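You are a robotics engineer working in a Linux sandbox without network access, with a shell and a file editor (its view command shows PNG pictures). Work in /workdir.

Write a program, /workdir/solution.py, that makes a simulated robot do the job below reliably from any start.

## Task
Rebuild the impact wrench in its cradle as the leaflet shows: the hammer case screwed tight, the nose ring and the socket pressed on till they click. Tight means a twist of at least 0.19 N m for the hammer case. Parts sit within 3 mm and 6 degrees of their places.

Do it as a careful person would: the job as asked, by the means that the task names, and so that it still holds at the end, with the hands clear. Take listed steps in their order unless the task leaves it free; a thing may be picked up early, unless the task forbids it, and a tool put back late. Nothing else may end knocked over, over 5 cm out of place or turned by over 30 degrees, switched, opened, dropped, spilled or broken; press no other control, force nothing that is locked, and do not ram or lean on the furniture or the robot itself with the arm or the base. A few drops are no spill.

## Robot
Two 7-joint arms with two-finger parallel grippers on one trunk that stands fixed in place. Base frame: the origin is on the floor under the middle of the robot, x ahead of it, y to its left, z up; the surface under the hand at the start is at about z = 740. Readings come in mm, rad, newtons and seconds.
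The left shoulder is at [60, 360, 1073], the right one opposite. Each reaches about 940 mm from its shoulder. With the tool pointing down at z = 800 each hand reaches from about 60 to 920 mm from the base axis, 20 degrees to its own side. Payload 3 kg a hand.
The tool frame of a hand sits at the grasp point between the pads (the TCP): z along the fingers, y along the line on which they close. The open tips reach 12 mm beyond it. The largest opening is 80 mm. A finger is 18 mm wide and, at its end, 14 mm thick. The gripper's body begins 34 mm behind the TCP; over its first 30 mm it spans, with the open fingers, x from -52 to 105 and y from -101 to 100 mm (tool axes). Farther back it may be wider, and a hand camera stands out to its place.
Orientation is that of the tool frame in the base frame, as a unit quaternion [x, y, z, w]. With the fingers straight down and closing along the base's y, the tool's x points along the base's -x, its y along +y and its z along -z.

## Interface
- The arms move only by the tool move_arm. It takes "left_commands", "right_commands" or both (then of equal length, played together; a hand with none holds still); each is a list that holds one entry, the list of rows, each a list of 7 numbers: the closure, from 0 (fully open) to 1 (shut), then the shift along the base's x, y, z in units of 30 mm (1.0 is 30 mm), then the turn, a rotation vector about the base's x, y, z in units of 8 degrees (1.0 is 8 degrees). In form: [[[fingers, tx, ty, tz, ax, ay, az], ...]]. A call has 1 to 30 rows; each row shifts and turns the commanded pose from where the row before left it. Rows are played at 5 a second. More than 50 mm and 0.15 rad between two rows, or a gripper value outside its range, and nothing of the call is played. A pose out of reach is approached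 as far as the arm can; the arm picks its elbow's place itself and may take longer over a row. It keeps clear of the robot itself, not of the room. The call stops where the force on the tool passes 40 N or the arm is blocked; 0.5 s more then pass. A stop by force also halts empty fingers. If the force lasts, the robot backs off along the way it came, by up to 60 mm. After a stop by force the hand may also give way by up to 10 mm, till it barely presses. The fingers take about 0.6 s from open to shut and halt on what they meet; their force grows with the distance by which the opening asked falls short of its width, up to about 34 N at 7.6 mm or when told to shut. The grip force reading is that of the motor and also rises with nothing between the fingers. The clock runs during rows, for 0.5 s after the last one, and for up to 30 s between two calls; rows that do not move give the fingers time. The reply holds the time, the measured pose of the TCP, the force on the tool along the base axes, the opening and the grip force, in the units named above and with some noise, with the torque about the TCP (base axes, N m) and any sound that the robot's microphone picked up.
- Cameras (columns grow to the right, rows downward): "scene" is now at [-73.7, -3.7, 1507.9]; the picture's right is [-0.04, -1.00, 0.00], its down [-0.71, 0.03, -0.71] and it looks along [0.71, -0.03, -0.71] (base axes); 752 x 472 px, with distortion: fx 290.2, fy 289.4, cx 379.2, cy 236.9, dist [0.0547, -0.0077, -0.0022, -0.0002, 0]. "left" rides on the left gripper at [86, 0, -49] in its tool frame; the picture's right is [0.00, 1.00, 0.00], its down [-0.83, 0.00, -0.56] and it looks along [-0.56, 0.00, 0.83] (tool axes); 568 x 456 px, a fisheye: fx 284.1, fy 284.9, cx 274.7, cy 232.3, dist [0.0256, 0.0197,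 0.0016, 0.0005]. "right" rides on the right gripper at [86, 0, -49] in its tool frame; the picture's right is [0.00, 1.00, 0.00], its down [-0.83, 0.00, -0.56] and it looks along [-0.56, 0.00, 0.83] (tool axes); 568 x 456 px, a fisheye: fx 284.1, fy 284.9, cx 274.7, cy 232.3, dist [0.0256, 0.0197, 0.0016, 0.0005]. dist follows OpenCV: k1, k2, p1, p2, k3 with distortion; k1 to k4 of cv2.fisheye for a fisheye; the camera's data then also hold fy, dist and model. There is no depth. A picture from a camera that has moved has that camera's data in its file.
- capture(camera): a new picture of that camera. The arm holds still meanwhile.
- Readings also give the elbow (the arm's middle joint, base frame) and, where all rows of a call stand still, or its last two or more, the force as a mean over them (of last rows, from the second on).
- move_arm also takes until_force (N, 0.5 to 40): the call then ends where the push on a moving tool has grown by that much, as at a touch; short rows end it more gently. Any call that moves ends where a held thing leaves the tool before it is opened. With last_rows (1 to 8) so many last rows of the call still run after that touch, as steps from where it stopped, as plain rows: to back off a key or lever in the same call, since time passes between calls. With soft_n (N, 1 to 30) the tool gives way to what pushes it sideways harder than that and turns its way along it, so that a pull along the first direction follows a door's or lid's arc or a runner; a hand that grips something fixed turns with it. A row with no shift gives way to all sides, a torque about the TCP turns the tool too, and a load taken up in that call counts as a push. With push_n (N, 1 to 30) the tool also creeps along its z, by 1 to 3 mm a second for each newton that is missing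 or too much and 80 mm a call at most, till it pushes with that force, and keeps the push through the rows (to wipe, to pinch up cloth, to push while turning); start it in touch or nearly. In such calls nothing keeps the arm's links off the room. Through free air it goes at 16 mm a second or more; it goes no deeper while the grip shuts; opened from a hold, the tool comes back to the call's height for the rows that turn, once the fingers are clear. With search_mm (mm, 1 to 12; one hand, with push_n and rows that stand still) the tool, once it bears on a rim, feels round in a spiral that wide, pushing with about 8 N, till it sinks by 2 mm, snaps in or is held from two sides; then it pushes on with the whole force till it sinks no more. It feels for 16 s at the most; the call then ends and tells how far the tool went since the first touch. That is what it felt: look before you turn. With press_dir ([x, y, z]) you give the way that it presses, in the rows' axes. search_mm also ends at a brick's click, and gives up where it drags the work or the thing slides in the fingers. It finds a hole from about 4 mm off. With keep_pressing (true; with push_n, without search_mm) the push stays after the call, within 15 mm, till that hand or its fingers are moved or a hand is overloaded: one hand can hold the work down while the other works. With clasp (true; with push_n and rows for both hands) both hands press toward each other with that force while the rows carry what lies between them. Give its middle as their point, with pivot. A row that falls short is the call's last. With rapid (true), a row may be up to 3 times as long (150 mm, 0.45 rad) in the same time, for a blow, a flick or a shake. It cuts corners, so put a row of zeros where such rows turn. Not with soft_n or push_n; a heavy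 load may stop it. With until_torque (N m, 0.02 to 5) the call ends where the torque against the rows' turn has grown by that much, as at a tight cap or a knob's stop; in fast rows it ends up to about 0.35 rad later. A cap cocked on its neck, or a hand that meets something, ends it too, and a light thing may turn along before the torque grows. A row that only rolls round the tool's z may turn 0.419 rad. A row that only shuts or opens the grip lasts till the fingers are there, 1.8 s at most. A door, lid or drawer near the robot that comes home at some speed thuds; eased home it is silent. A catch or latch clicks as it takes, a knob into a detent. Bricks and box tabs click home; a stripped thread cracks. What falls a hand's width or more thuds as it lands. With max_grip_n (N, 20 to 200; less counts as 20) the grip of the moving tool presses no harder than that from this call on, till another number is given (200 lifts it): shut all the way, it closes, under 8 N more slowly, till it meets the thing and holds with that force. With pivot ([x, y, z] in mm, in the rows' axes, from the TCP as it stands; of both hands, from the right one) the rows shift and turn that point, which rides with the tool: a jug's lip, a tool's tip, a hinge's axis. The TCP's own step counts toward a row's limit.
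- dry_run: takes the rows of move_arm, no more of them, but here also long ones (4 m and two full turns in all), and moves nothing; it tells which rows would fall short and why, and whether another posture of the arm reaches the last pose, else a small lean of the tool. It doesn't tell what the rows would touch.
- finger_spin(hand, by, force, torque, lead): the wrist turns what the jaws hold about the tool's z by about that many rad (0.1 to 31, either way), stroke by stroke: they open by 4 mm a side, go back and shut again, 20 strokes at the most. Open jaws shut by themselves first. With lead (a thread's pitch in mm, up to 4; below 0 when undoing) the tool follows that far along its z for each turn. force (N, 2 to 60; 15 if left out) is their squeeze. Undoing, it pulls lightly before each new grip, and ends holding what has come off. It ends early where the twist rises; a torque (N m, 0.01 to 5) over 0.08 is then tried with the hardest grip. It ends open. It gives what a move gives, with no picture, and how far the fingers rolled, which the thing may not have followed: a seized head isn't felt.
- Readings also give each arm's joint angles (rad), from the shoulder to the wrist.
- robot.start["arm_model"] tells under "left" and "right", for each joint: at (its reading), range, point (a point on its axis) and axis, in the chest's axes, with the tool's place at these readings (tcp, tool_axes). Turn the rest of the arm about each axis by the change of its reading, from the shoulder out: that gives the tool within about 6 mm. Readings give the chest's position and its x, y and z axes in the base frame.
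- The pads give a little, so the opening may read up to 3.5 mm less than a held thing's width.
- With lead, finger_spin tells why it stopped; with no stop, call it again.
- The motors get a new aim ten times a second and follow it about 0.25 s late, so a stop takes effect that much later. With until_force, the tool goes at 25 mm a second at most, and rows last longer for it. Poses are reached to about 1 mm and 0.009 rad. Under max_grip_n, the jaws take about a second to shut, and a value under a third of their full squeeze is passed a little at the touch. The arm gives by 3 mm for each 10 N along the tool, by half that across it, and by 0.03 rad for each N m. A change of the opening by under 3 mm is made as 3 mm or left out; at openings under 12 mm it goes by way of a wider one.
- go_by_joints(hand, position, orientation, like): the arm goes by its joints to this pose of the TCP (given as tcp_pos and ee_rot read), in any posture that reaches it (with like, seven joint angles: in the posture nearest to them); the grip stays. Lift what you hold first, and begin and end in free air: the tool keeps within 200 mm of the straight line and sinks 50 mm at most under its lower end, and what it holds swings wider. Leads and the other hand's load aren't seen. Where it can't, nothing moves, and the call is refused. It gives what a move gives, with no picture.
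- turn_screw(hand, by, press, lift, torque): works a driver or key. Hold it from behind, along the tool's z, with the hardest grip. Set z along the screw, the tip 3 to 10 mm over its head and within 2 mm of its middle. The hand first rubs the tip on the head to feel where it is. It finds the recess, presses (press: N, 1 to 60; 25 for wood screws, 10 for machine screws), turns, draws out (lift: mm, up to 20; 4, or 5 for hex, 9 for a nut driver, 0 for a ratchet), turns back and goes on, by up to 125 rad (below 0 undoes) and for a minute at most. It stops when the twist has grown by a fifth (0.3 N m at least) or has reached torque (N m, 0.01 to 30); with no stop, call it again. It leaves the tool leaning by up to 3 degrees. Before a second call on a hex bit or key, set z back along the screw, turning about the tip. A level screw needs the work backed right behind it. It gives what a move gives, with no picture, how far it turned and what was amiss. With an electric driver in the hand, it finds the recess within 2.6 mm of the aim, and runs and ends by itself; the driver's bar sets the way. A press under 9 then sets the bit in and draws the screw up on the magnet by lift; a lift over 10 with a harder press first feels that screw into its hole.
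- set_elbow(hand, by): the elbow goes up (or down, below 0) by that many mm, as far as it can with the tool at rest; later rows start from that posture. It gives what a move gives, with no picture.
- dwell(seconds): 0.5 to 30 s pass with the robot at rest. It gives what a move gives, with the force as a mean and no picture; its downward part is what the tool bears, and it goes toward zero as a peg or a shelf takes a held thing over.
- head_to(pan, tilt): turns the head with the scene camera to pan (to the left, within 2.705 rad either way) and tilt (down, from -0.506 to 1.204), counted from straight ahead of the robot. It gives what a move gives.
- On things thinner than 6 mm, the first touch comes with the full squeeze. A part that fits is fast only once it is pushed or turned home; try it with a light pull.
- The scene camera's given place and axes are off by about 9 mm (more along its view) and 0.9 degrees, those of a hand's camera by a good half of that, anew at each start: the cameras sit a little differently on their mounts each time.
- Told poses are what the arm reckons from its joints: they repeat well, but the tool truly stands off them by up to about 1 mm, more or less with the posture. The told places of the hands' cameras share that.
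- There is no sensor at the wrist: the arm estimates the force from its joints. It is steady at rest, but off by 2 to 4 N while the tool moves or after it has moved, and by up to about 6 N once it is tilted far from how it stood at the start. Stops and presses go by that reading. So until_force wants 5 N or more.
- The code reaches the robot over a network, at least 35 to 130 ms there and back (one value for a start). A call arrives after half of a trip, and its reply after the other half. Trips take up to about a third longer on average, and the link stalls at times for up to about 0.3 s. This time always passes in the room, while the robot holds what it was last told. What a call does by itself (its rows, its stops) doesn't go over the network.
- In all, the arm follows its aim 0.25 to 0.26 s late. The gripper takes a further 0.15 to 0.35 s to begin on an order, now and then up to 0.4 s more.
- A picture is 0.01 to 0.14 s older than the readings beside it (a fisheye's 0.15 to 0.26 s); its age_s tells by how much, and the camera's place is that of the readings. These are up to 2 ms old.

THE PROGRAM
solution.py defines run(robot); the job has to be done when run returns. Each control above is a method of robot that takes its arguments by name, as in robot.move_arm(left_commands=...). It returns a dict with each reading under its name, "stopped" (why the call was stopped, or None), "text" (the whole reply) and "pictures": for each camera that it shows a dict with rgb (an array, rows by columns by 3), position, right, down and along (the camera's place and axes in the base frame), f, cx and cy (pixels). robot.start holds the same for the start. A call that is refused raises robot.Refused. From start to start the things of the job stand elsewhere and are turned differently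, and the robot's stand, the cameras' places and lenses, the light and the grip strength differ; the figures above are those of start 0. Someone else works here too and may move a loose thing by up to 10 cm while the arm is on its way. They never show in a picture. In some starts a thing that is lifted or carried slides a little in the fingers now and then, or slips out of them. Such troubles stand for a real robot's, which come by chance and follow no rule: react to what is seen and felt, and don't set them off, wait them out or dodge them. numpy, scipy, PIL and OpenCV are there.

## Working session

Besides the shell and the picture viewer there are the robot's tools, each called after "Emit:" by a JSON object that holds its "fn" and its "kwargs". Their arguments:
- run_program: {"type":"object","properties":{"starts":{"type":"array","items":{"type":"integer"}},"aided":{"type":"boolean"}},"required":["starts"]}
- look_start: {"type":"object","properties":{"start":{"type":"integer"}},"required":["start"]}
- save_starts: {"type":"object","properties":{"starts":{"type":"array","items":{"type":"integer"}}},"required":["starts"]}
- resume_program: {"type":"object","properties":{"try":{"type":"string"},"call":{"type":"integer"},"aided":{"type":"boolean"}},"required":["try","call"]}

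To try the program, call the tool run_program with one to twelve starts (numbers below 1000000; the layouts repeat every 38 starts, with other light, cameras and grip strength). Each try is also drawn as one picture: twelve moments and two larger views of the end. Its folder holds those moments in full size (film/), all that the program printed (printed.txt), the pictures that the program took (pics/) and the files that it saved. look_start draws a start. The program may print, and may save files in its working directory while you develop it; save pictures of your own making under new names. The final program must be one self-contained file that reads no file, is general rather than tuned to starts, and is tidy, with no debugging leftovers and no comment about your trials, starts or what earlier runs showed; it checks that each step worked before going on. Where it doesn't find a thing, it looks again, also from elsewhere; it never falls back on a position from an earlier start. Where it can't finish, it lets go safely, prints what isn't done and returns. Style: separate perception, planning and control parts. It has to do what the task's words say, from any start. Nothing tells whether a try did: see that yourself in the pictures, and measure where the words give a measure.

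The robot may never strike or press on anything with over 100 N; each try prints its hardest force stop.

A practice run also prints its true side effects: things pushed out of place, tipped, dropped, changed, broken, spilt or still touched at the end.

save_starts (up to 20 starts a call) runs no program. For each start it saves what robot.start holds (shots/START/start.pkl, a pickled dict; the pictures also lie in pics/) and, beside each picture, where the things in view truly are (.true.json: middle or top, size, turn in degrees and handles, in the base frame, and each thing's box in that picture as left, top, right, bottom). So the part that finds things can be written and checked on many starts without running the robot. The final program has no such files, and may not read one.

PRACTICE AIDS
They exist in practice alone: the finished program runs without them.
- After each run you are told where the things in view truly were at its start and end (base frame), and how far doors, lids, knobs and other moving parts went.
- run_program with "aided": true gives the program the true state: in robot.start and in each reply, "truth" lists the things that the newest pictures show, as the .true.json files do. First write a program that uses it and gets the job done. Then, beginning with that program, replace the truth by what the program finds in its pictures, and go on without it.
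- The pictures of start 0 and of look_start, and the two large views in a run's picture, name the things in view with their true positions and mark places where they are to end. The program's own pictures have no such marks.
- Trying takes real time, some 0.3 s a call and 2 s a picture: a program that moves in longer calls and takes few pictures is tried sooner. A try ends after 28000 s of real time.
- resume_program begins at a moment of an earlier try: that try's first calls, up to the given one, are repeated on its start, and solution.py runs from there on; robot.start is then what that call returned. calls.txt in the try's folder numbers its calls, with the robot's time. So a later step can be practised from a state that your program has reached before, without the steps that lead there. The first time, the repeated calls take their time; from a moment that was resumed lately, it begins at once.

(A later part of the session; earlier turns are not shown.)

```bash
cd /workdir && cat src/55_plan.py
```

```text
# ======================================================================
# Planning: grasps and places
# ======================================================================

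# The angles between the tool and a part's axis at which the part may be taken.
SLANTS = [0] + [sign * angle for angle in (10, 20, 30, 38, 45, 52, 60) for sign in (1, -1)]
WIDE_SLANTS = [0] + [sign * angle for angle in (20, 45, 60, 75, 90, 105, 120, 135) for sign in (1, -1)]


@dataclass
class Option:
    """A pose of the tool and what speaks against it."""
    tool: Pose
    cost: float


def easiest(arm, options, relief, to_beat=np.inf):
    """The cheapest option once the arm's strain is added to its cost, or None."""
    best = None
    for option in sorted(options, key=lambda option: option.cost)[:16]:
        if option.cost < to_beat:
            option.cost += arm.best_posture(option.tool, relief)[1]
        if option.cost < to_beat:
            best, to_beat = option, option.cost
    return best


@dataclass
class Grasp(Option):
    """Where the tool goes to take a thing, how that then is in the tool's frame, and the opening."""
    thing: Thing
    load: Thing
    opening: float


def pad_contact(part, tool, half_width=9):
    """The length of the part's waist that lies between the pads, with the tool in the part's frame."""
    _, low, high = part.waist
    points = tool.local(np.arange(low + 0.25, high, 0.5)[:, None] * UP)
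    return 0.5 * np.sum((np.abs(points[:, 0]) < half_width) & (points[:, 2] > -7) & (points[:, 2] < FINGERTIP - 1))


def fouls(part, tool):
    """Whether the hand would touch the part anywhere but at its waist."""
    width = part.waist[0]
    return (part.shape.distance(tool(fingers(width + 2).skin)).min() < 0.3
            or PALM.distance(tool.local(part.shape.skin)).min() < 1.5)


def make_grasp(arm, thing, pose, tool, spare, relief):
    """The grasp at a tool pose, drawn back as far as the surroundings ask; None if it would not hold."""
    def way_back(clearance):
        return max(0.0, clearance - gap) / -tool.axis[2]

    part, (width, low, high) = thing.part, thing.part.waist
    opening = min(width + spare, 80)
    gap = min(relief.hand_gap(tool, w) for w in (opening, width))
    ample = pad_contact(part, pose.inv() @ tool.shifted(-way_back(2.4) * tool.axis)) >= 5
    back = way_back(1.4 if ample else 0.4)
    tool = tool.shifted(-back * tool.axis)
    contact = pad_contact(part, pose.inv() @ tool)
    if contact < min(5, 0.4 * (high - low)) or fouls(part, pose.inv() @ tool):
        return None
    if min(relief.hand_gap(tool.shifted(-way * tool.axis), opening) for way in (0, 8, 20, 40)) < 0.1:
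        return None
    cramped = relief.hand_gap(tool, opening, 6) < -1
    slant, camera_low = angle_between(tool.axis, -pose.axis), tool.R[:, 0] @ pose.axis < 0
    cost = (slant / 15 + camera_low * slant / (2 * width) + lean_of(tool) / 30 + arm.wrist_turn(tool)[1] / 150
            + back / 4 + 8 / contact + 1.5 * cramped + (13 - spare) / 5 + 8 * tool.R[2, 1] ** 2 + 6 * relief.bars(tool))
    return Grasp(tool, cost, thing, Thing(part, tool.inv() @ pose), opening)


def grasps(arm, thing, relief, anyhow=False):
    """The grasps that suit building a thing in, or (anyhow) all that lift it; the cheapest first."""
    part, found = thing.part, []
    holds = part.holds + tuple(np.arange(part.waist[1] + 7, part.waist[2] - 9, 12)) * anyhow
    for way in [thing] + [thing.upturned] * part.two_way:
        level_roll = heading(way.pose.R.T @ np.cross(UP, way.pose.axis)) - 90
        for roll, slant, hold in product(np.arange(0, 360, 15), WIDE_SLANTS if anyhow else SLANTS, holds):
            tool = way.pose @ Pose(tool_axes(level_roll + roll, slant), hold * UP)
            if lean_of(tool) < 60.5 and arm.may_reach(tool):
                found += [make_grasp(arm, thing, way.pose, tool, spare, relief) for spare in (13, 8)]
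    return sorted(filter(None, found), key=lambda grasp: grasp.cost)


@dataclass
class Setting(Option):
    """How a held part is set down: its home, and how far above it the fingers let go."""
    home: Pose
    fall: float


def best_setting(arm, load, homes, relief, most_fall, to_beat=np.inf):
    """The cheapest way to bring a load, given in the tool's frame, to one of its homes; or None."""
    found, width = [], load.part.waist[0]
    for home in homes:
        tool = home @ load.pose.inv()
        if lean_of(tool) > 66 or not arm.may_reach(tool):
            continue
        fall = max(0.0, 0.6 - min(relief.hand_gap(tool, opening, 1) for opening in (width + 6, width)))
        if fall <= most_fall:
            cramped = relief.hand_gap(tool.shifted(fall * UP), width + 6, 4) < 0
            backward = max(0.0, tool.axis @ arm.outward) + max(0.0, -tool.axis[0])
            slantwise = abs(wrap(heading(tool.R[:, 1]) - 90 + 50 * SIDES[arm.side], 180))
            cost = fall / 4 + cramped + 5 * backward + slantwise / 60 + arm.wrist_turn(tool)[1] / 100
            found.append(Setting(tool, cost + 6 * relief.bars(tool), home, fall))
    return easiest(arm, found, relief, to_beat)


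@dataclass
class Plan:
    """How a thing is taken and set down."""
    grasp: Grasp
    setting: Setting
    cost: float


def best_plan(arm, options, homes, relief, most_fall):
    """The cheapest way to take a thing by one of these grasps to one of the homes, or None."""
    best, to_beat = None, np.inf
    for grasp in options[:300]:
        if grasp.cost > to_beat - 0.3:
            break
        setting = best_setting(arm, grasp.load, homes, relief, most_fall, to_beat - grasp.cost)
        cost = grasp.cost + setting.cost + arm.best_posture(grasp.tool, relief)[1] if setting else np.inf
        if cost < to_beat:
            best, to_beat = Plan(grasp, setting, cost), cost
    return best


def relocation(arm, thing, places, homes, relief):
    """A plan to one of the places (lists of poses), if possible to one from which it can be built in."""
    options, fallback = grasps(arm, thing, relief, anyhow=True), None
    for poses in places if options else ():
        plan = best_plan(arm, options, poses, relief, 3)
        waiting = plan and at_rest(thing.part, plan.setting.home)
        if plan and best_plan(arm, grasps(arm, waiting, relief), homes, relief, thing.part.fall):
            return plan
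        fallback = fallback or plan
    return fallback


@dataclass
class Shove(Grasp):
    """The open fingers astride a thing, and the shift by which they push it."""
    shift: np.ndarray


def best_shove(arm, thing, relief, way=24):
    """The best way to push a thing toward free room, or None."""
    points, options = thing.pose(thing.part.shape.skin), []
    for yaw, hold in product(range(0, 360, 15), (0.25, 0.5, 0.75)):
        tool = Pose(tool_axes(yaw), thing.pose(hold * thing.part.shape.height * UP))
        between = points[np.abs(tool.local(points)[:, 0]) < 12]
        opening = 2 * np.abs(tool.local(between)[:, 1]).max() + 7
        for shift in (way * tool.R[:, 1], -way * tool.R[:, 1]):
            gap = min(relief.hand_gap(tool.shifted(share * shift), round(opening)) for share in (0, 0.5, 1))
            start = tool.shifted(max(0.8 - gap, points[:, 2].max() - tool.p[2] - 30) * UP)
            bite = between[:, 2].max() - start.p[2] + FINGERTIP
            if opening < 80 and bite > 3 and arm.may_reach(start) and relief.gap(points + shift, 2) > -2.5:
                crowded = np.mean(relief.heights(points + shift, 25) > points[:, 2].min() + 3)
                cost = 3 * crowded + 4 / bite + abs(hold - 0.5) + arm.wrist_turn(start)[1] / 300 + relief.bars(start)
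                options.append(Shove(start, cost, thing, Thing(thing.part, start.inv() @ thing.pose), opening, shift))
    return easiest(arm, options, relief)


def rests(arm, thing, spot, tilt):
    """Poses with this tilt in which a part can wait on a level spot; if it lies, its top is toward the arm."""
    shape, pose = thing.part.shape, thing.pose
    tilted = turn((0, 1, 0), tilt - pose.tilt) @ turn(UP, -heading(pose.axis)) @ pose.R
    yaws = (0, -25, 25, -50, 50) if tilt in thing.part.lying_tilts else range(0, 360, 20)
    turns = [turn(UP, heading(arm.shoulder - spot) + yaw) @ tilted for yaw in yaws]
    return [Pose(R, spot - R @ shape.middle - ((shape.skin - shape.middle) @ R[2]).min() * UP) for R in turns]


def at_rest(part, pose):
    """A part that was let go on a level place; if it only leans, it has tipped back onto its base."""
    points = pose(part.shape.skin)
    righted = pose.turned(swing(pose.axis, UP), points[points[:, 2].argmin()])
    return Thing(part, righted if pose.tilt < 40 else pose, 0.4)


def viewpoints(arm, thing, relief, screens):
    """Two tool poses that show a thing from close by and from different sides."""
    middle, options = thing.middle, []
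    points = thing.pose(thing.part.shape.coarse_skin)
    across = np.cross(UP, arm.shoulder - middle)
    for yaw, lean in product(range(0, 360, 30), (0, 15, 30)):
        tool = Pose(tool_axes(yaw), middle + (50 + 1.1 * thing.part.shape.radius) * UP)
        tool = relief.raised(tool.turned(turn(across, lean), middle))
        eye = tool(NOMINAL_MOUNT.p)
        hidden = np.any([shape.hides(pose.local(points), pose.local(eye)) for shape, pose in screens], 0).mean()
        strain = arm.best_posture(tool, relief)[1] if arm.may_reach(tool) else np.inf
        if np.isfinite(strain):
            cost = 3 * hidden + lean / 30 + strain + arm.wrist_turn(tool)[1] / 150 + np.linalg.norm(eye - middle) / 100
            options.append((tool, eye - middle, cost + 6 * relief.bars(tool)))
    pairs = [(a[2] + b[2] + abs(angle_between(a[1], b[1]) - 55) / 12, a[0], b[0]) for a, b in combinations(options, 2)]
    return min(pairs, key=lambda pair: pair[0])[1:] if pairs else ()


def station(arm, housing, relief, bearing=0.0):
    """Where an idle hand waits and watches the work; with a bearing, from nearer the robot."""
    tool = camera_at(housing.p + (-10, 0, 66) + 265 * arm.outward, -90 * SIDES[arm.side], 35)
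    return relief.raised(tool.turned(turn(UP, bearing * SIDES[arm.side]), housing.p))


def open_air(arm, housing):
    """A pose high over the arm's half of the bench, from which it gets everywhere."""
    return Pose(tool_axes(-45 * SIDES[arm.side]), housing.p + (-60, 0, 170) + 240 * arm.outward)


def showing(arm, held, housing, relief):
    """Poses for a holding hand and for the other one, whose camera then sees the underside of the load."""
    spot = housing.p + (-60, 0, 185)
    tools = [Pose(turn(np.cross(UP, arm.outward), tilt) @ turn(UP, yaw), spot) @ held.inv()
             for tilt, yaw in product((25, 45, 65), range(0, 360, 15))]
    options = [Option(tool, 2 * max(tool.axis @ arm.outward, 0) + lean_of(tool) / 30 + arm.wrist_turn(tool)[1] / 150
                      + 6 * relief.bars(tool)) for tool in tools]
    holder = easiest(arm, options, relief) or options[0]
    return holder.tool, camera_at(spot - 150 * arm.outward - 30 * UP, 90 * SIDES[arm.side], 55)


def from_above(arm, point, relief, opening):
    """The handiest pose that points straight down at a point."""
    tools = [Pose(tool_axes(yaw), point) for yaw in range(0, 360, 15)]
    return min(tools, key=lambda tool: arm.wrist_turn(tool)[1] - 20 * min(relief.hand_gap(tool, opening), 0))


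def watching_bearing(arm, plan):
    """The bearing from which this idle arm sees the part past the fingers that hold it."""
    load, home = plan.grasp.load, plan.setting.home
    eye = plan.setting.tool.local(home.p + 265 * arm.outward + 40 * UP)
    hidden = fingers(load.part.waist[0]).hides(load.pose(load.part.shape.skin), eye, 0.5)
    return 50.0 if hidden.mean() > 0.75 else 0.0


def free_spots(arm, chart, bare, relief, radius, count=3):
    """Level places, bare for some way around, where the arm works with ease."""
    heights = relief.heights(chart.points.reshape(-1, 3), 2).reshape(bare.shape)
    kernel = disc(radius / 2 + 3)
    flat = cv2.dilate(heights, kernel) - cv2.erode(heights, kernel) < 1
    low = np.pad(bare & (heights < TABLE + BOARD_THICKNESS + 1), 1).astype(np.uint8)
    room = 2 * cv2.distanceTransform(low, cv2.DIST_L2, 5)[1:-1, 1:-1]
    reach = np.linalg.norm((chart.points - arm.shoulder)[..., :2], axis=-1)
    merit = np.minimum(room - radius, 45) - np.abs(reach - 600) / 4 + np.minimum(chart.points[..., 1] - relief.wall_y, 230)
    merit[~flat | (room <= radius)] = -np.inf
    spots = []
    while len(spots) < count and np.isfinite(merit.max()):
        cell = np.unravel_index(merit.argmax(), merit.shape)
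        spots.append(np.r_[chart.points[cell][:2], heights[cell]])
        merit[np.linalg.norm(chart.points - chart.points[cell], axis=-1) < 70] = -np.inf
    return spots
```

```bash
cd /workdir && cat src/75_job.py
```

```text
# ======================================================================
# The job
# ======================================================================

CASE_PITCH, CASE_RISE, CASE_TORQUE = 1.5, 5.0, 0.3
PRESS_OPENINGS = {NOSE_RING: 37, SOCKET: 6}
NUDGES = [(0, 0, 0), (0, 0, 0), (0.9, 0, 0), (-0.9, 0, 0), (0, 0.9, 0), (0, -0.9, 0)]


class Job:
    """Takes the parts one after the other and builds them in."""

    def __init__(self, robot):
        readings = {key: value for key, value in robot.start.items() if key != "pictures"}
        self.arms = {side: Arm(robot, side, readings) for side in SIDES}
        self.robot, self.bench = robot, None
        self.worker, self.attempts, self.searches, self.work_in_doubt = self.arms["left"], 0, 0, False

    @property
    def watcher(self):
        return self.other(self.worker)

    def other(self, arm):
        return next(other for other in self.arms.values() if other is not arm)

    # ---- getting about

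    def relief(self, arm, more=(), but=None):
        return self.bench.relief(self.other(arm).hand + list(more), but)

    def go(self, arm, final, more=(), short=0.0):
        """Takes the tool over everything to a pose, or to that pose shifted by short, and brings it to rest."""
        relief, goal, arrived = self.relief(arm, more), final.shifted(short), False
        try:
            arrived = arm.travel(plan_route(arm, goal, final, relief))
        except Refusal:
            detour = open_air(arm, self.bench.housing)
            with suppress(Refusal):
                arrived = (arm.travel(plan_route(arm, detour, detour, relief) or straight_route(arm, detour, relief))
                           and arm.travel(plan_route(arm, goal, final, relief)))
        if not arrived:
            arm.check_load()
            self.bench.barred.append(final)
            raise Mishap(f"the {arm.side} hand did not get to where it was sent")

    def park(self, arm, bearing=0.0, more=()):
        goal = station(arm, self.bench.housing, self.bench.relief(more), bearing)
        if np.linalg.norm(goal.p - arm.aim.p) > 5:
            arm.set_opening(80)
            self.go(arm, goal, more)

    def work_with(self, side, more=()):
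        """Gives the work to one arm and takes the other out of its way."""
        self.worker = self.arms[side]
        self.park(self.watcher, more=more)
        return self.worker

    # ---- looking

    def close_views(self, thing):
        """Two pictures of a thing from close by."""
        arm, views = self.worker, []
        arm.set_opening(80)
        for tool in viewpoints(arm, thing, self.relief(arm, [thing.solid]), self.bench.screens(thing)):
            self.go(arm, tool, [thing.solid])
            views.append(arm.look())
        return views

    def work_views(self, thing):
        """Close views of the work, lined up with it, where the thing may be on top."""
        views = self.close_views(thing)
        for view in views:
            register(view, self.bench.work, [thing.solid])
        return views

    def twin_views(self, thing):
        """A view of the work from each hand, the worker's first, and how far that one was off."""
        views = [self.worker.look(), self.watcher.look()]
        eye = views[0].eye
        for view in views:
            register(view, self.bench.work, self.worker.hand + [thing.solid])
        return views, views[0].eye - eye

    def search(self, side, aside):
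        """Looks over one half of the bench anew, from places that lie aside of the survey's."""
        unseen = [(self.bench.next_part.shape, self.bench.homes(self.bench.next_part)[0].shifted(30 * UP))]
        arm, views = self.work_with(side, unseen), []
        arm.set_opening(80)
        for stop in SURVEY + CLOSE_SURVEY:
            with suppress(Mishap):
                self.go(arm, self.relief(arm, unseen).raised(survey_pose(side, self.bench.housing.p + aside, stop)), unseen)
            views.append(arm.look())
        self.bench.review(side, views)

    def seek(self, part):
        """One more search for a part that is not known to lie anywhere, each time from elsewhere."""
        self.searches += 1
        if self.searches > 2 * len(ASIDES):
            raise GiveUp(f"the {part.name} is not to be found")
        if self.searches == 2 and self.inspect_work(0.35):
            return
        arm = self.worker if self.searches == 1 else self.watcher
        self.search(arm.side, ASIDES[(self.searches - 1) // 2])

    def inspect_work(self, least_score):
        """Tells whether a lost part lies on the work; if not, makes sure that the tallest part still stands."""
        part = self.bench.next_part
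        expected = Thing(part, self.bench.homes(part)[0])
        self.work_with(self.worker.side, [expected.solid])
        views = self.work_views(Thing(part, expected.pose.shifted(10 * UP)))
        if part in self.bench.missing:
            seen = find_on_work(views, part, expected.pose, self.bench.screens(expected))
            if seen.score > least_score:
                self.bench.add(seen, expected.pose, part not in (CASE, NOSE_RING, SOCKET))
                return True
        self.bench.verify_stack(views)
        return False

    def locate(self, thing):
        """Corrects a loose thing's pose by close views, or else forgets it. Tells whether it is there."""
        self.work_with(self.bench.side_of(thing.middle))
        views = self.close_views(thing)
        seen = recognise(views, thing, -7, 7, self.bench.screens(thing))
        if seen.score < (0.36 if self.searches < 2 else 0.3):
            self.bench.loose.remove(thing)
            return False
        thing.pose, thing.score = (drive_end_first(views, seen) if thing.part is SOCKET else seen).pose, seen.score
        return True

    # ---- taking and putting down

    def reach_for(self, grasp):
        """Brings the open fingers round a thing, after a last look at it. Returns the thing as seen."""
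        arm, thing = self.worker, Thing(grasp.thing.part, grasp.tool @ grasp.load.pose)
        arm.set_opening(grasp.opening)
        self.go(arm, grasp.tool, short=-HOVER * grasp.tool.axis)
        seen = refit([arm.look()], thing, self.bench.screens(grasp.thing), (2, 2, 0.03), (0.1, 0.1, 0.1))
        if seen.score < 0.25 or np.linalg.norm(seen.middle - thing.middle) > 2.5:
            raise Mishap(f"the {thing.part.name} has moved")
        tool = grasp.tool.shifted(seen.middle - thing.middle)
        arm.move(*[tool.shifted(-way * tool.axis) for way in (7, 4, 2, 1, 0)], pace=5, still=2, until_force=8)
        contact, planned = (pad_contact(seen.part, seen.pose.inv() @ pose) for pose in (arm.pose.shifted(tool.axis), tool))
        if np.linalg.norm(arm.pose.p - tool.p) > 5 or contact < min(0.8 * planned, 6):
            arm.back_off(HOVER)
            raise Mishap(f"the fingers met something on their way to the {thing.part.name}")
        return seen

    def pick(self, grasp):
        """Takes a loose thing; a grasp that fails is not tried twice."""
        arm = self.worker
        try:
            seen = self.reach_for(grasp)
            held = arm.pose.inv() @ seen.pose
            pinch = held.inv().p[2] * UP
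            arm.grip(Thing(seen.part, held.shifted((0, -held(pinch)[1], 0))))
        except Mishap:
            self.bench.barred.append(grasp.tool)
            raise
        self.bench.loose.remove(grasp.thing)
        self.searches = 0

    def put_down(self, choices):
        """Sets the load on the bench, in the first of the listed places that the hand can reach."""
        arm, load = self.worker, self.worker.load
        for homes in choices:
            setting = best_setting(arm, load, homes, self.relief(arm), 8)
            if setting:
                self.go(arm, setting.tool, short=20 * UP)
                arm.move(setting.tool.shifted((setting.fall - 1.5) * UP), pace=1.5, still=2, until_force=5)
                self.bench.loose.append(at_rest(load.part, setting.home))
                return arm.let_go(HOVER)
        raise GiveUp(f"there is no place to put the {load.part.name} down")

    def relocate(self, thing):
        """Moves a thing to a place from which it is easier to build in. Tells whether there was a way."""
        arm = self.worker
        places = self.bench.waiting_places(arm, thing, self.relief(arm))
        plan = relocation(arm, thing, places, self.bench.homes(thing.part), self.relief(arm, but=thing))
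        if plan:
            self.pick(plan.grasp)
            self.put_down([[plan.setting.home]])
        return bool(plan)

    def shove(self, thing):
        """Pushes a thing toward free room. Tells whether there was a way."""
        arm = self.worker
        shove = best_shove(arm, thing, self.relief(arm, but=thing))
        if shove:
            self.bench.barred.append(shove.tool)
            self.reach_for(shove)
            arm.move(arm.aim.shifted(shove.shift), pace=2, still=3, until_force=10)
            thing.pose = thing.pose.shifted(0.85 * (arm.pose.p - shove.tool.p) * (1, 1, 0))
            arm.move(arm.aim.shifted(-2 * unit(shove.shift)), still=2)
            arm.back_off(HOVER)
        return bool(shove)

    def shift_aside(self, thing):
        """Moves a thing that cannot be built in as it lies, or else a neighbour that is in the way."""
        for mover in [thing] + self.bench.neighbours(thing):
            if (mover is thing or self.locate(mover)) and (self.relocate(mover) or self.shove(mover)):
                return
        raise Mishap(f"the {thing.part.name} cannot be taken as it lies")

    # ---- setting in

    def measure_load(self):
        """Finds how the load sits in the fingers, against the housing. Tells whether it has slid."""
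        arm = self.worker
        arm.check_load()
        part, held = arm.load.part, arm.load.pose
        views, arm.drift = self.twin_views(Thing(part, arm.pose @ held))
        seen = fit_held(views, part, held, self.bench.work + arm.hand)
        if seen.score < 0.2:
            raise Mishap(f"the {part.name} is not seen in the fingers")
        arm.load = Thing(part, views[0].tool.inv() @ seen.pose)
        return np.linalg.norm(arm.load.pose(part.shape.skin) - held(part.shape.skin), axis=1).max() > 3.5

    def line_up(self, setting):
        """Brings the load over its place until it is seen to sit still. Returns the setting that then fits."""
        arm, part = self.worker, self.worker.load.part

        def best_of(homes):
            return best_setting(arm, arm.load, homes, self.relief(arm), part.fall + 1.5)

        in_place = setting is not None
        for _ in range(4):
            setting = setting or best_of(self.bench.homes(part))
            if setting is None:
                break
            if not in_place:
                self.go(arm, setting.tool, short=(self.bench.entry(part, setting.home) + 16) * UP)
            slid, in_place = self.measure_load(), False
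            setting = best_of([setting.home])
            if setting and not slid:
                return setting
        raise Mishap(f"the {part.name} cannot be set in as it is held")

    def set_in(self):
        """Lowers the load until it is in its place and lets it go. Returns its home."""
        arm, part, setting = self.worker, self.worker.load.part, None
        for nudge in NUDGES:
            setting = self.line_up(setting)
            tool = setting.tool.shifted(-arm.drift)
            above = tool.shifted((max(self.bench.entry(part, setting.home), setting.fall) + 4) * UP + nudge)
            arm.settle(above)
            arm.sink(arm.aim.p[2] - tool.p[2] - setting.fall + 1.5, 6)
            arm.check_load()
            if arm.pose.p[2] - tool.p[2] < max(part.fall, setting.fall) + 1:
                arm.let_go(HOVER)
                return setting.home
            arm.move(above.shifted(2 * UP), pace=4, still=4)
        raise Mishap(f"the {part.name} does not go into its place")

    def look_at_part(self, part, home):
        """A part that was let go at its home, as the hands see it; from closer by if in doubt."""
        expected = Thing(part, home)
        views, _ = self.twin_views(expected)
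        seen = fit_seated(views, part, home, self.bench.work + self.worker.hand)
        if seen.score < 0.36 or not is_home(seen, home):
            seen = find_on_work(self.work_views(expected), part, home, self.bench.screens(expected))
        if seen.score < 0.3:
            raise Mishap(f"the {part.name} is not seen in its place")
        return seen

    # ---- fastening

    def turn_case(self, home, angle):
        """Turns the case from above. Tells whether it has stopped at the full twist and stays so."""
        arm, opening, start = self.worker, CASE.waist[0] + 10, home.shifted(CASE_RISE * UP)
        tool = from_above(arm, start(CASE.holds[0] * UP), self.relief(arm), opening)
        arm.set_opening(opening)
        self.go(arm, tool, [(CASE.shape, start)], 35 * UP)
        arm.move(tool, pace=5, still=2, until_force=8)
        tight = False
        for _ in range(5 if angle > 0 else 1):
            tight = tight or arm.spin(angle, CASE_TORQUE, CASE_PITCH)
        arm.open_to(opening)
        arm.back_off(HOVER)
        return tight

    def screw_on(self, home):
        """Screws the case tight; if it jams askew, turns it back and starts anew."""
        for _ in range(3):
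            tight, seen = self.turn_case(home, 20), self.look_at_part(CASE, home)
            if is_home(seen, home) == tight:
                return seen, tight
            if tight:
                self.turn_case(home, -7)
        raise GiveUp("the hammer case does not screw on tight")

    def press_on(self, part, home):
        """Presses a part down with the fingertips. Tells whether it has clicked."""
        arm, opening, room = self.worker, PRESS_OPENINGS[part], part.fall + 6
        tool = from_above(arm, home((part.shape.height + FINGERTIP) * UP), self.relief(arm), opening)
        arm.set_opening(opening)
        for depth in (14, 22, 26):
            if not arm.heard_click:
                self.go(arm, tool, [(part.shape, home.shifted(part.fall * UP))], room * UP)
                arm.sink(room + depth, 33)
                arm.move(tool.shifted(HOVER * UP), pace=10, still=4)
        return arm.heard_click

    def find_square_drive(self):
        """Measures how the anvil's square drive stands, now that the case is on."""
        anvil, ring = self.bench.latest(ANVIL.name), self.bench.latest(NOSE_RING.name)
        self.work_with(self.worker.side)
        views = self.work_views(Thing(NOSE_RING, ring.pose.shifted(10 * UP)))
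        seen = fit_square(views, anvil, [thing.solid for thing in self.bench.stack[-2:]])
        if seen.score > 0.25:
            anvil.pose = seen.pose

    def find_square_hole(self):
        """Shows the held socket's underside to the other hand, to learn how its square hole is turned."""
        arm, watcher = self.worker, self.watcher
        holding, watching = showing(arm, arm.load.pose, self.bench.housing, self.relief(arm))
        aside = watching.shifted(60 * watcher.outward)
        self.go(arm, holding)
        watcher.move(aside, watching, still=4)
        views = [arm.look(), watcher.look(), watcher.look()]
        watcher.move(aside)
        self.park(watcher)
        arm.check_load()
        seen = fit_held(views[:2], SOCKET, arm.load.pose, arm.hand[:1])
        angle, clear = square_turn(views[1:], seen)
        arm.load = Thing(SOCKET, views[0].tool.inv() @ seen.pose @ Pose(turn(UP, angle)))
        if clear < 0.15:
            raise Mishap("the socket's square hole is not seen")

    # ---- the whole

    def build_in(self, thing):
        """One attempt to bring a loose thing into its place."""
        part = thing.part
        if part is SOCKET:
            self.find_square_drive()
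        if not self.locate(thing):
            return
        arm, relief = self.worker, self.relief(self.worker, but=thing)
        plan = best_plan(arm, grasps(arm, thing, relief), self.bench.homes(part), relief, part.fall)
        if plan is None:
            return self.shift_aside(thing)
        self.park(self.watcher, watching_bearing(self.watcher, plan))
        self.pick(plan.grasp)
        if part is SOCKET:
            self.find_square_hole()
        home = self.set_in()
        if part is CASE:
            seen, fast = self.screw_on(home)
        else:
            fast = part not in PRESS_OPENINGS or self.press_on(part, home)
            seen = self.look_at_part(part, home)
        if not self.bench.add(seen, home, fast):
            raise Mishap(f"the {part.name} does not sit right")

    def free_hand(self):
        arm = self.worker
        if arm.load:
            thing = Thing(arm.load.part, Pose(tool_axes()) @ arm.load.pose)
            self.put_down(self.bench.waiting_places(arm, thing, self.relief(arm)))

    def advance(self):
        """Does the next thing that is due: tidying after a mishap, a search or an attempt."""
        self.free_hand()
        part = self.bench.next_part
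        thing = next((thing for thing in self.bench.loose if thing.part is part), None)
        if self.work_in_doubt:
            self.work_in_doubt = False
            self.inspect_work(0.42)
        elif thing and self.attempts % 6 == 5:
            self.search(self.bench.side_of(thing.middle), ASIDES[self.attempts // 6 % len(ASIDES)])
        elif thing:
            self.build_in(thing)
        else:
            self.seek(part)

    def finish(self):
        """Works until all parts are built in."""
        self.bench = survey(list(self.arms.values()), self.robot.start["pictures"])
        most = 0
        while len(self.bench.stack) < len(STEPS):
            try:
                self.advance()
            except Mishap as mishap:
                print(f"Trying again: {mishap}.")
                self.work_in_doubt |= np.linalg.norm((self.worker.pose.p - self.bench.housing.p)[:2]) < 70
            self.attempts += 1
            if len(self.bench.stack) > most:
                most, self.attempts, self.searches = len(self.bench.stack), 0, 0
                self.bench.barred.clear()
            elif self.attempts > 28:
                raise GiveUp(f"the {self.bench.next_part.name} could not be built in")

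    def clear_hands(self):
        """Puts down what is held and takes both hands away from the work."""
        if self.bench is None:
            return
        with suppress(Mishap, GiveUp):
            self.free_hand()
        with suppress(Mishap):
            if self.worker.load:
                self.worker.sink(self.worker.pose.p[2] - TABLE, 5)
                self.worker.let_go(HOVER)
        for arm in (self.watcher, self.worker):
            with suppress(Mishap):
                self.park(arm)


def run(robot):
    job = Job(robot)
    try:
        job.finish()
        print("The wrench is rebuilt.")
    except GiveUp as reason:
        undone = STEPS[len(job.bench.stack):] if job.bench else STEPS
        print(f"Stopping: {reason}. Not built in: {', '.join(part.name for part in undone)}.")
    job.clear_hands()
```

```bash
cd /workdir && cat src/60_control.py src/49_bench.py
```

```text
# ======================================================================
# Control
# ======================================================================

class Mishap(Exception):
    """Something did not go as planned, but the step may be tried anew."""


class Refusal(Mishap):
    """A move could not even be begun."""


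class GiveUp(Exception):
    """The job cannot be finished."""


class Arm(Linkage):
    """One arm with its gripper and camera. Poses are in the bench's frame, offset from the arm's own."""

    def __init__(self, robot, side, readings):
        super().__init__(side, readings["arm_model"][side], readings["chest position"])
        self.robot, self.readings = robot, readings
        self.mount, self.table_tone = NOMINAL_MOUNT, np.zeros(3)
        self.offset, self.bias, self.told_shift = np.zeros((3, 3))
        self.asked_opening, self.load, self.drift, self.heard_click = 80.0, None, np.zeros(3), False
        self.aim = self.pose

    def read(self, name):
        return self.readings[f"{self.side}_{name}"]

    @property
    def pose(self):
        turned = Rotation.from_quat(self.read("ee_rot")).as_matrix()
        return Pose(turned, self.read("tcp_pos") + self.bias + self.offset)

    @property
    def posture(self):
        return np.array(self.read("joint angles"))

    @property
    def opening(self):
        return float(self.read("gripper_width"))

    @property
    def hand(self):
        """The gripper as solids."""
        return [(fingers(round(self.opening)), self.pose), (PALM, self.pose)]

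    @property
    def riders(self):
        """Points all over the hand and its load, in the tool's frame."""
        front = self.load.pose(self.load.part.shape.coarse_skin) if self.load else fingers(round(self.asked_opening)).skin
        return np.vstack([PALM.coarse_skin, fingers(round(self.opening)).skin, front])

    @property
    def clearance(self):
        return 18 if self.load else 12

    def shift_frame(self, by, views):
        self.offset, self.aim = self.offset + by, self.aim.shifted(by)
        for view in views:
            view.shift(by)

    def align_readings(self, views):
        """Makes the readings of the tool and the told places of its camera agree."""
        told_shift, bias = reading_errors(views)
        for view in views:
            view.shift(view.tool.R @ (self.told_shift - told_shift))
        self.aim, self.bias, self.told_shift = self.aim.shifted(bias - self.bias), bias, told_shift

    def call(self, control, **arguments):
        try:
            return getattr(self.robot, control)(**arguments)
        except self.robot.Refused as refusal:
            raise Refusal(f"the robot refused a call ({refusal})") from refusal

    def rows(self, path, pace=45.0, still=0):
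        """The rows that lead from the present aim through these poses, pace mm a row at most."""
        rows, start, closure = [], self.aim, 1 - self.asked_opening / 80
        for goal in path:
            shift, spin = goal.p - start.p, Rotation.from_matrix(goal.R @ start.R.T).as_rotvec()
            n = int(np.ceil(max(np.linalg.norm(shift) / pace, np.linalg.norm(spin) / min(0.14, pace / 100), 1e-6)))
            rows += [[closure, *(shift / 30 / n), *(spin / np.radians(8) / n)]] * n
            start = goal
        return [[float(x) for x in row] for row in rows + [[closure, 0, 0, 0, 0, 0, 0]] * still]

    def note(self, reply, aim=None):
        """Takes in a reply and tells whether the tool got to the aim, which is kept close to the reading."""
        self.readings.update({key: value for key, value in reply.items() if key != "pictures"})
        self.heard_click |= any(sound in str(reply.get("heard")) for sound in ("snap", "click"))
        self.aim = pose = self.pose
        if aim is None or reply["stopped"]:
            return False
        short, askew = aim.p - pose.p, Rotation.from_matrix(aim.R @ pose.R.T).magnitude()
        self.aim = Pose(aim.R if askew < 0.007 else pose.R, pose.p + np.clip(short, -0.6, 0.6))
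        return np.linalg.norm(short) < 6 and askew < 0.04

    def move(self, *path, pace=45.0, still=0, **options):
        """Goes through the poses. True if the tool arrived without a stop."""
        rows = self.rows(path, pace, still)
        for first in range(0, len(rows), 30):
            reply = self.call("move_arm", **{f"{self.side}_commands": [rows[first:first + 30]]}, **options)
            if reply["stopped"]:
                break
        return self.note(reply, path[-1] if path else self.aim)

    def travel(self, route):
        """Follows a route and comes to rest. True if the tool arrived."""
        if route is None:
            raise Refusal("there is no way")
        if not route.stops:
            return self.move(*route.path, still=4)
        top, goal = route.path
        return self.move(top, still=1) and all(self.swing_to(*stop) for stop in route.stops) and self.move(goal, still=4)

    def swing_to(self, goal, posture):
        reply = self.call("go_by_joints", hand=self.side, position=(goal.p - self.bias - self.offset).tolist(),
                          orientation=Rotation.from_matrix(goal.R).as_quat().tolist(), like=posture.tolist())
        return self.note(reply, goal)

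    def settle(self, goal, pace=6.0):
        """Goes to a pose close by as exactly as the arm can."""
        for leeway in (0.65, 0.8, np.inf):
            arrived = self.move(goal, pace=pace, still=3)
            if not arrived or np.abs(goal.p - self.pose.p)[:2].max() < leeway:
                return arrived
            self.aim = Pose(self.aim.R, self.pose.p)

    def sink(self, depth, force):
        """Goes slowly straight down, until the push has grown by the force."""
        self.move(self.aim.shifted(-depth * UP), pace=1.3, still=2, until_force=force)

    def back_off(self, way):
        self.move(self.aim.shifted(-way * self.aim.axis), pace=10, still=4)

    def set_opening(self, width):
        """Sets the opening that the next rows ask for."""
        self.asked_opening = float(np.clip(width, 0, 80))

    def open_to(self, width):
        self.set_opening(width)
        self.move(still=4)

    def grip(self, load):
        """Shuts the fingers on a thing, whose pose is given in the tool's frame."""
        self.load, self.heard_click = load, False
        self.set_opening(load.part.waist[0] - load.part.squeeze)
        if not self.move(still=4):
            self.move(self.aim.shifted(0.8 * UP), still=4)
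        self.check_load()

    def check_load(self):
        if self.load and not -5 < self.opening - self.load.part.waist[0] < 2:
            name, self.load = self.load.part.name, None
            self.open_to(min(self.opening + 10, 80))
            raise Mishap(f"the fingers do not hold the {name}")

    def let_go(self, way):
        self.open_to(self.load.part.waist[0] + 6)
        self.load = None
        self.back_off(way)

    def spin(self, angle, torque, pitch):
        """Screws what stands between the fingers. True if it bears the torque and hardly turns any more."""
        reply = self.call("finger_spin", hand=self.side, by=angle, force=15, torque=torque if angle > 0 else 2 * torque,
                          lead=float(np.copysign(pitch, angle)))
        self.note(reply)
        self.set_opening(self.opening)
        return "rose to the torque" in str(reply["stopped"]) and abs(reply["fingers rolled"]) < 1

    def look(self):
        view = View(self.call("capture", camera=self.side)["pictures"][self.side], self.opening, self.mount)
        view.table_tone, view.misfit = self.table_tone, view.tool.p - self.read("tcp_pos")
        view.shift(self.offset - view.tool.R @ self.told_shift)
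        return view


def move_together(arms, goals, still=0):
    """Moves the arms at once."""
    count = max(len(arm.rows([goal])) for arm, goal in zip(arms, goals)) + still
    rows = [arm.rows([goal], still=count - len(arm.rows([goal]))) for arm, goal in zip(arms, goals)]
    for first in range(0, count, 30):
        reply = arms[0].call("move_arm", **{f"{arm.side}_commands": [own[first:first + 30]]
                                            for arm, own in zip(arms, rows)})
        if reply["stopped"]:
            break
    for arm, goal in zip(arms, goals):
        arm.note(reply, goal)
class Bench:
    """What is known: the housing, the fixed things, the loose parts and those built in so far."""

    def __init__(self, housing, boards, leaflet):
        self.housing, self.boards = housing, boards
        self.fixtures = [(HOUSING, housing), (HANDLE, housing), (LEAFLET, leaflet)]
        self.loose, self.stack, self.barred = [], [], []
        self.bare = {}

    @property
    def grounds(self):
        """What parts may lie on, besides the table."""
        return [(BOARDS[side], pose) for side, pose in self.boards.items()] + [(BASE_PLATE, self.housing)]

    @cached_property
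    def ground(self):
        return Relief(self.grounds + self.fixtures, self.housing.p[1] - WALL_FROM_BORE)

    @property
    def work(self):
        """The housing and all that is in it."""
        return [(HOUSING, self.housing)] + [thing.solid for thing in self.stack]

    def relief(self, more=(), but=None):
        solids = [thing.solid for thing in self.loose + self.stack if thing is not but] + list(more)
        return Relief(solids, self.ground.wall_y, self.ground, self.barred)

    def screens(self, thing):
        """The solids that may hide a thing."""
        near = [other.solid for other in self.loose + self.stack
                if other is not thing and np.linalg.norm((other.middle - thing.middle)[:2]) < 130]
        return near + self.grounds + self.fixtures[:2]

    def neighbours(self, thing):
        """The loose things that may keep the fingers from a thing, the nearest first."""
        gaps = {other: other.part.shape.distance(other.pose.local(thing.pose(thing.part.shape.skin))).min()
                for other in self.loose if other is not thing}
        return [other for other in sorted(gaps, key=gaps.get) if gaps[other] < 50]

    def side_of(self, point):
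        return "left" if point[1] > self.housing.p[1] else "right"

    def area(self, side):
        """The box (x from, x to, y from, y to) in which an arm looks for parts."""
        x, y = self.housing.p[:2]
        return (x - 190, x + 330, *sorted([y - 20 * SIDES[side], y + 620 * SIDES[side]]))

    @property
    def next_part(self):
        return STEPS[len(self.stack)]

    @property
    def missing(self):
        """The parts that are neither built in nor known to lie somewhere."""
        return list((Counter(STEPS[len(self.stack):]) - Counter(thing.part for thing in self.loose)).elements())

    def add(self, thing, home, fast):
        """Counts a thing as built in if it is fast and at home, else as loose. Tells which."""
        done = fast and is_home(thing, home)
        (self.stack if done else self.loose).append(thing)
        return done

    def verify_stack(self, views):
        """Takes the tallest part, and those after it, off the stack if it no longer stands there."""
        if views and self.stack and not self.latest(CASE.name):
            tallest = max(self.stack, key=lambda thing: thing.pose.p[2] + thing.part.shape.height)
            others = [(HOUSING, self.housing)] + [thing.solid for thing in self.stack if thing is not tallest]
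            if refit(views, tallest, others, (0.5, 0.5, 0.5), (0.5, 0.5, 3)).score < 0.25:
                del self.stack[self.stack.index(tallest):]

    def explore(self, side, views, wanted, tumbled):
        """Adds those of the wanted parts that the views show to the loose ones, and notes the bare places."""
        def odd():
            return oddness(chart, self.grounds, self.fixtures + [thing.solid for thing in self.loose + self.stack])

        chart = Chart(views, self.area(side), TABLE + 13, self.work + self.fixtures[1:])
        self.loose += find_parts(views, chart, odd(), wanted, tumbled, self.housing)
        self.bare[side] = chart, (cv2.GaussianBlur(odd(), (0, 0), 2.5) < 0.5) & (chart.count > 1)

    def review(self, side, views):
        """Finds the board anew, forgets the things that are gone from their places and searches for what is missing."""
        board = find_board(views, half_chart(views, self.housing, side), BOARDS[side])
        if board.score > 0.3:
            self.boards[side] = board.pose
            vars(self).pop("ground", None)
        for thing in list(self.loose):
            near = best_views(views, thing.middle, 0.5 * thing.part.shape.radius)
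            if len(near) > 1 and self.side_of(thing.middle) == side:
                self.loose.remove(thing)
                seen = refit(near, thing, ())
                still_there = seen.score * tone_match(near, seen.part, seen.pose) > max(0.36, 0.6 * thing.score)
                if still_there and seen.part in self.missing:
                    self.loose.append(seen)
        self.explore(side, views, self.missing, True)

    def waiting_places(self, arm, thing, relief):
        """Lists of poses in which a part could be put down, the better ones first."""
        shape = thing.part.shape
        for tilt in thing.part.rests + (thing.pose.tilt,):
            radius = shape.radius if tilt else np.linalg.norm(shape.skin[:, :2], axis=1).max()
            for spot in free_spots(arm, *self.bare[arm.side], relief, radius):
                yield rests(arm, thing, spot, tilt)

    def latest(self, name):
        return next((thing for thing in reversed(self.stack) if thing.part.name == name), None)

    def entry(self, part, home):
        """How far above its home a part is just clear of the work."""
        return max(0.0, -self.relief().gap(home(part.shape.skin), 3))

    def homes(self, part):
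        """The poses in which a part is in its place, one for each way that it may be turned."""
        mate = self.latest(part.mate)
        middle = mate.pose(mate.part.shape.height * UP) if mate else self.housing.p
        yaw = self.housing.yaw + (part.yaw or 0)
        if part is PLANET:
            taken = [thing.middle for thing in self.stack if thing.part is PLANET]
            pins = [mate.pose((*pin, mate.part.shape.height)) for pin in PINS]
            middle = max((pin for pin in pins if all(np.linalg.norm((pin - p)[:2]) > 8 for p in taken)),
                         key=lambda pin: pin @ level(yaw))
        elif part in (CAM_SHAFT, SOCKET):
            yaw = mate.pose.yaw
        place = (*middle[:2], self.housing.p[2] + part.seat)
        period = {SOCKET: 90, PLANET: 5}.get(part, part.shape.period or 15)
        return [Pose(turn(UP, yaw + more), place) for more in range(0, 360, period)]
```

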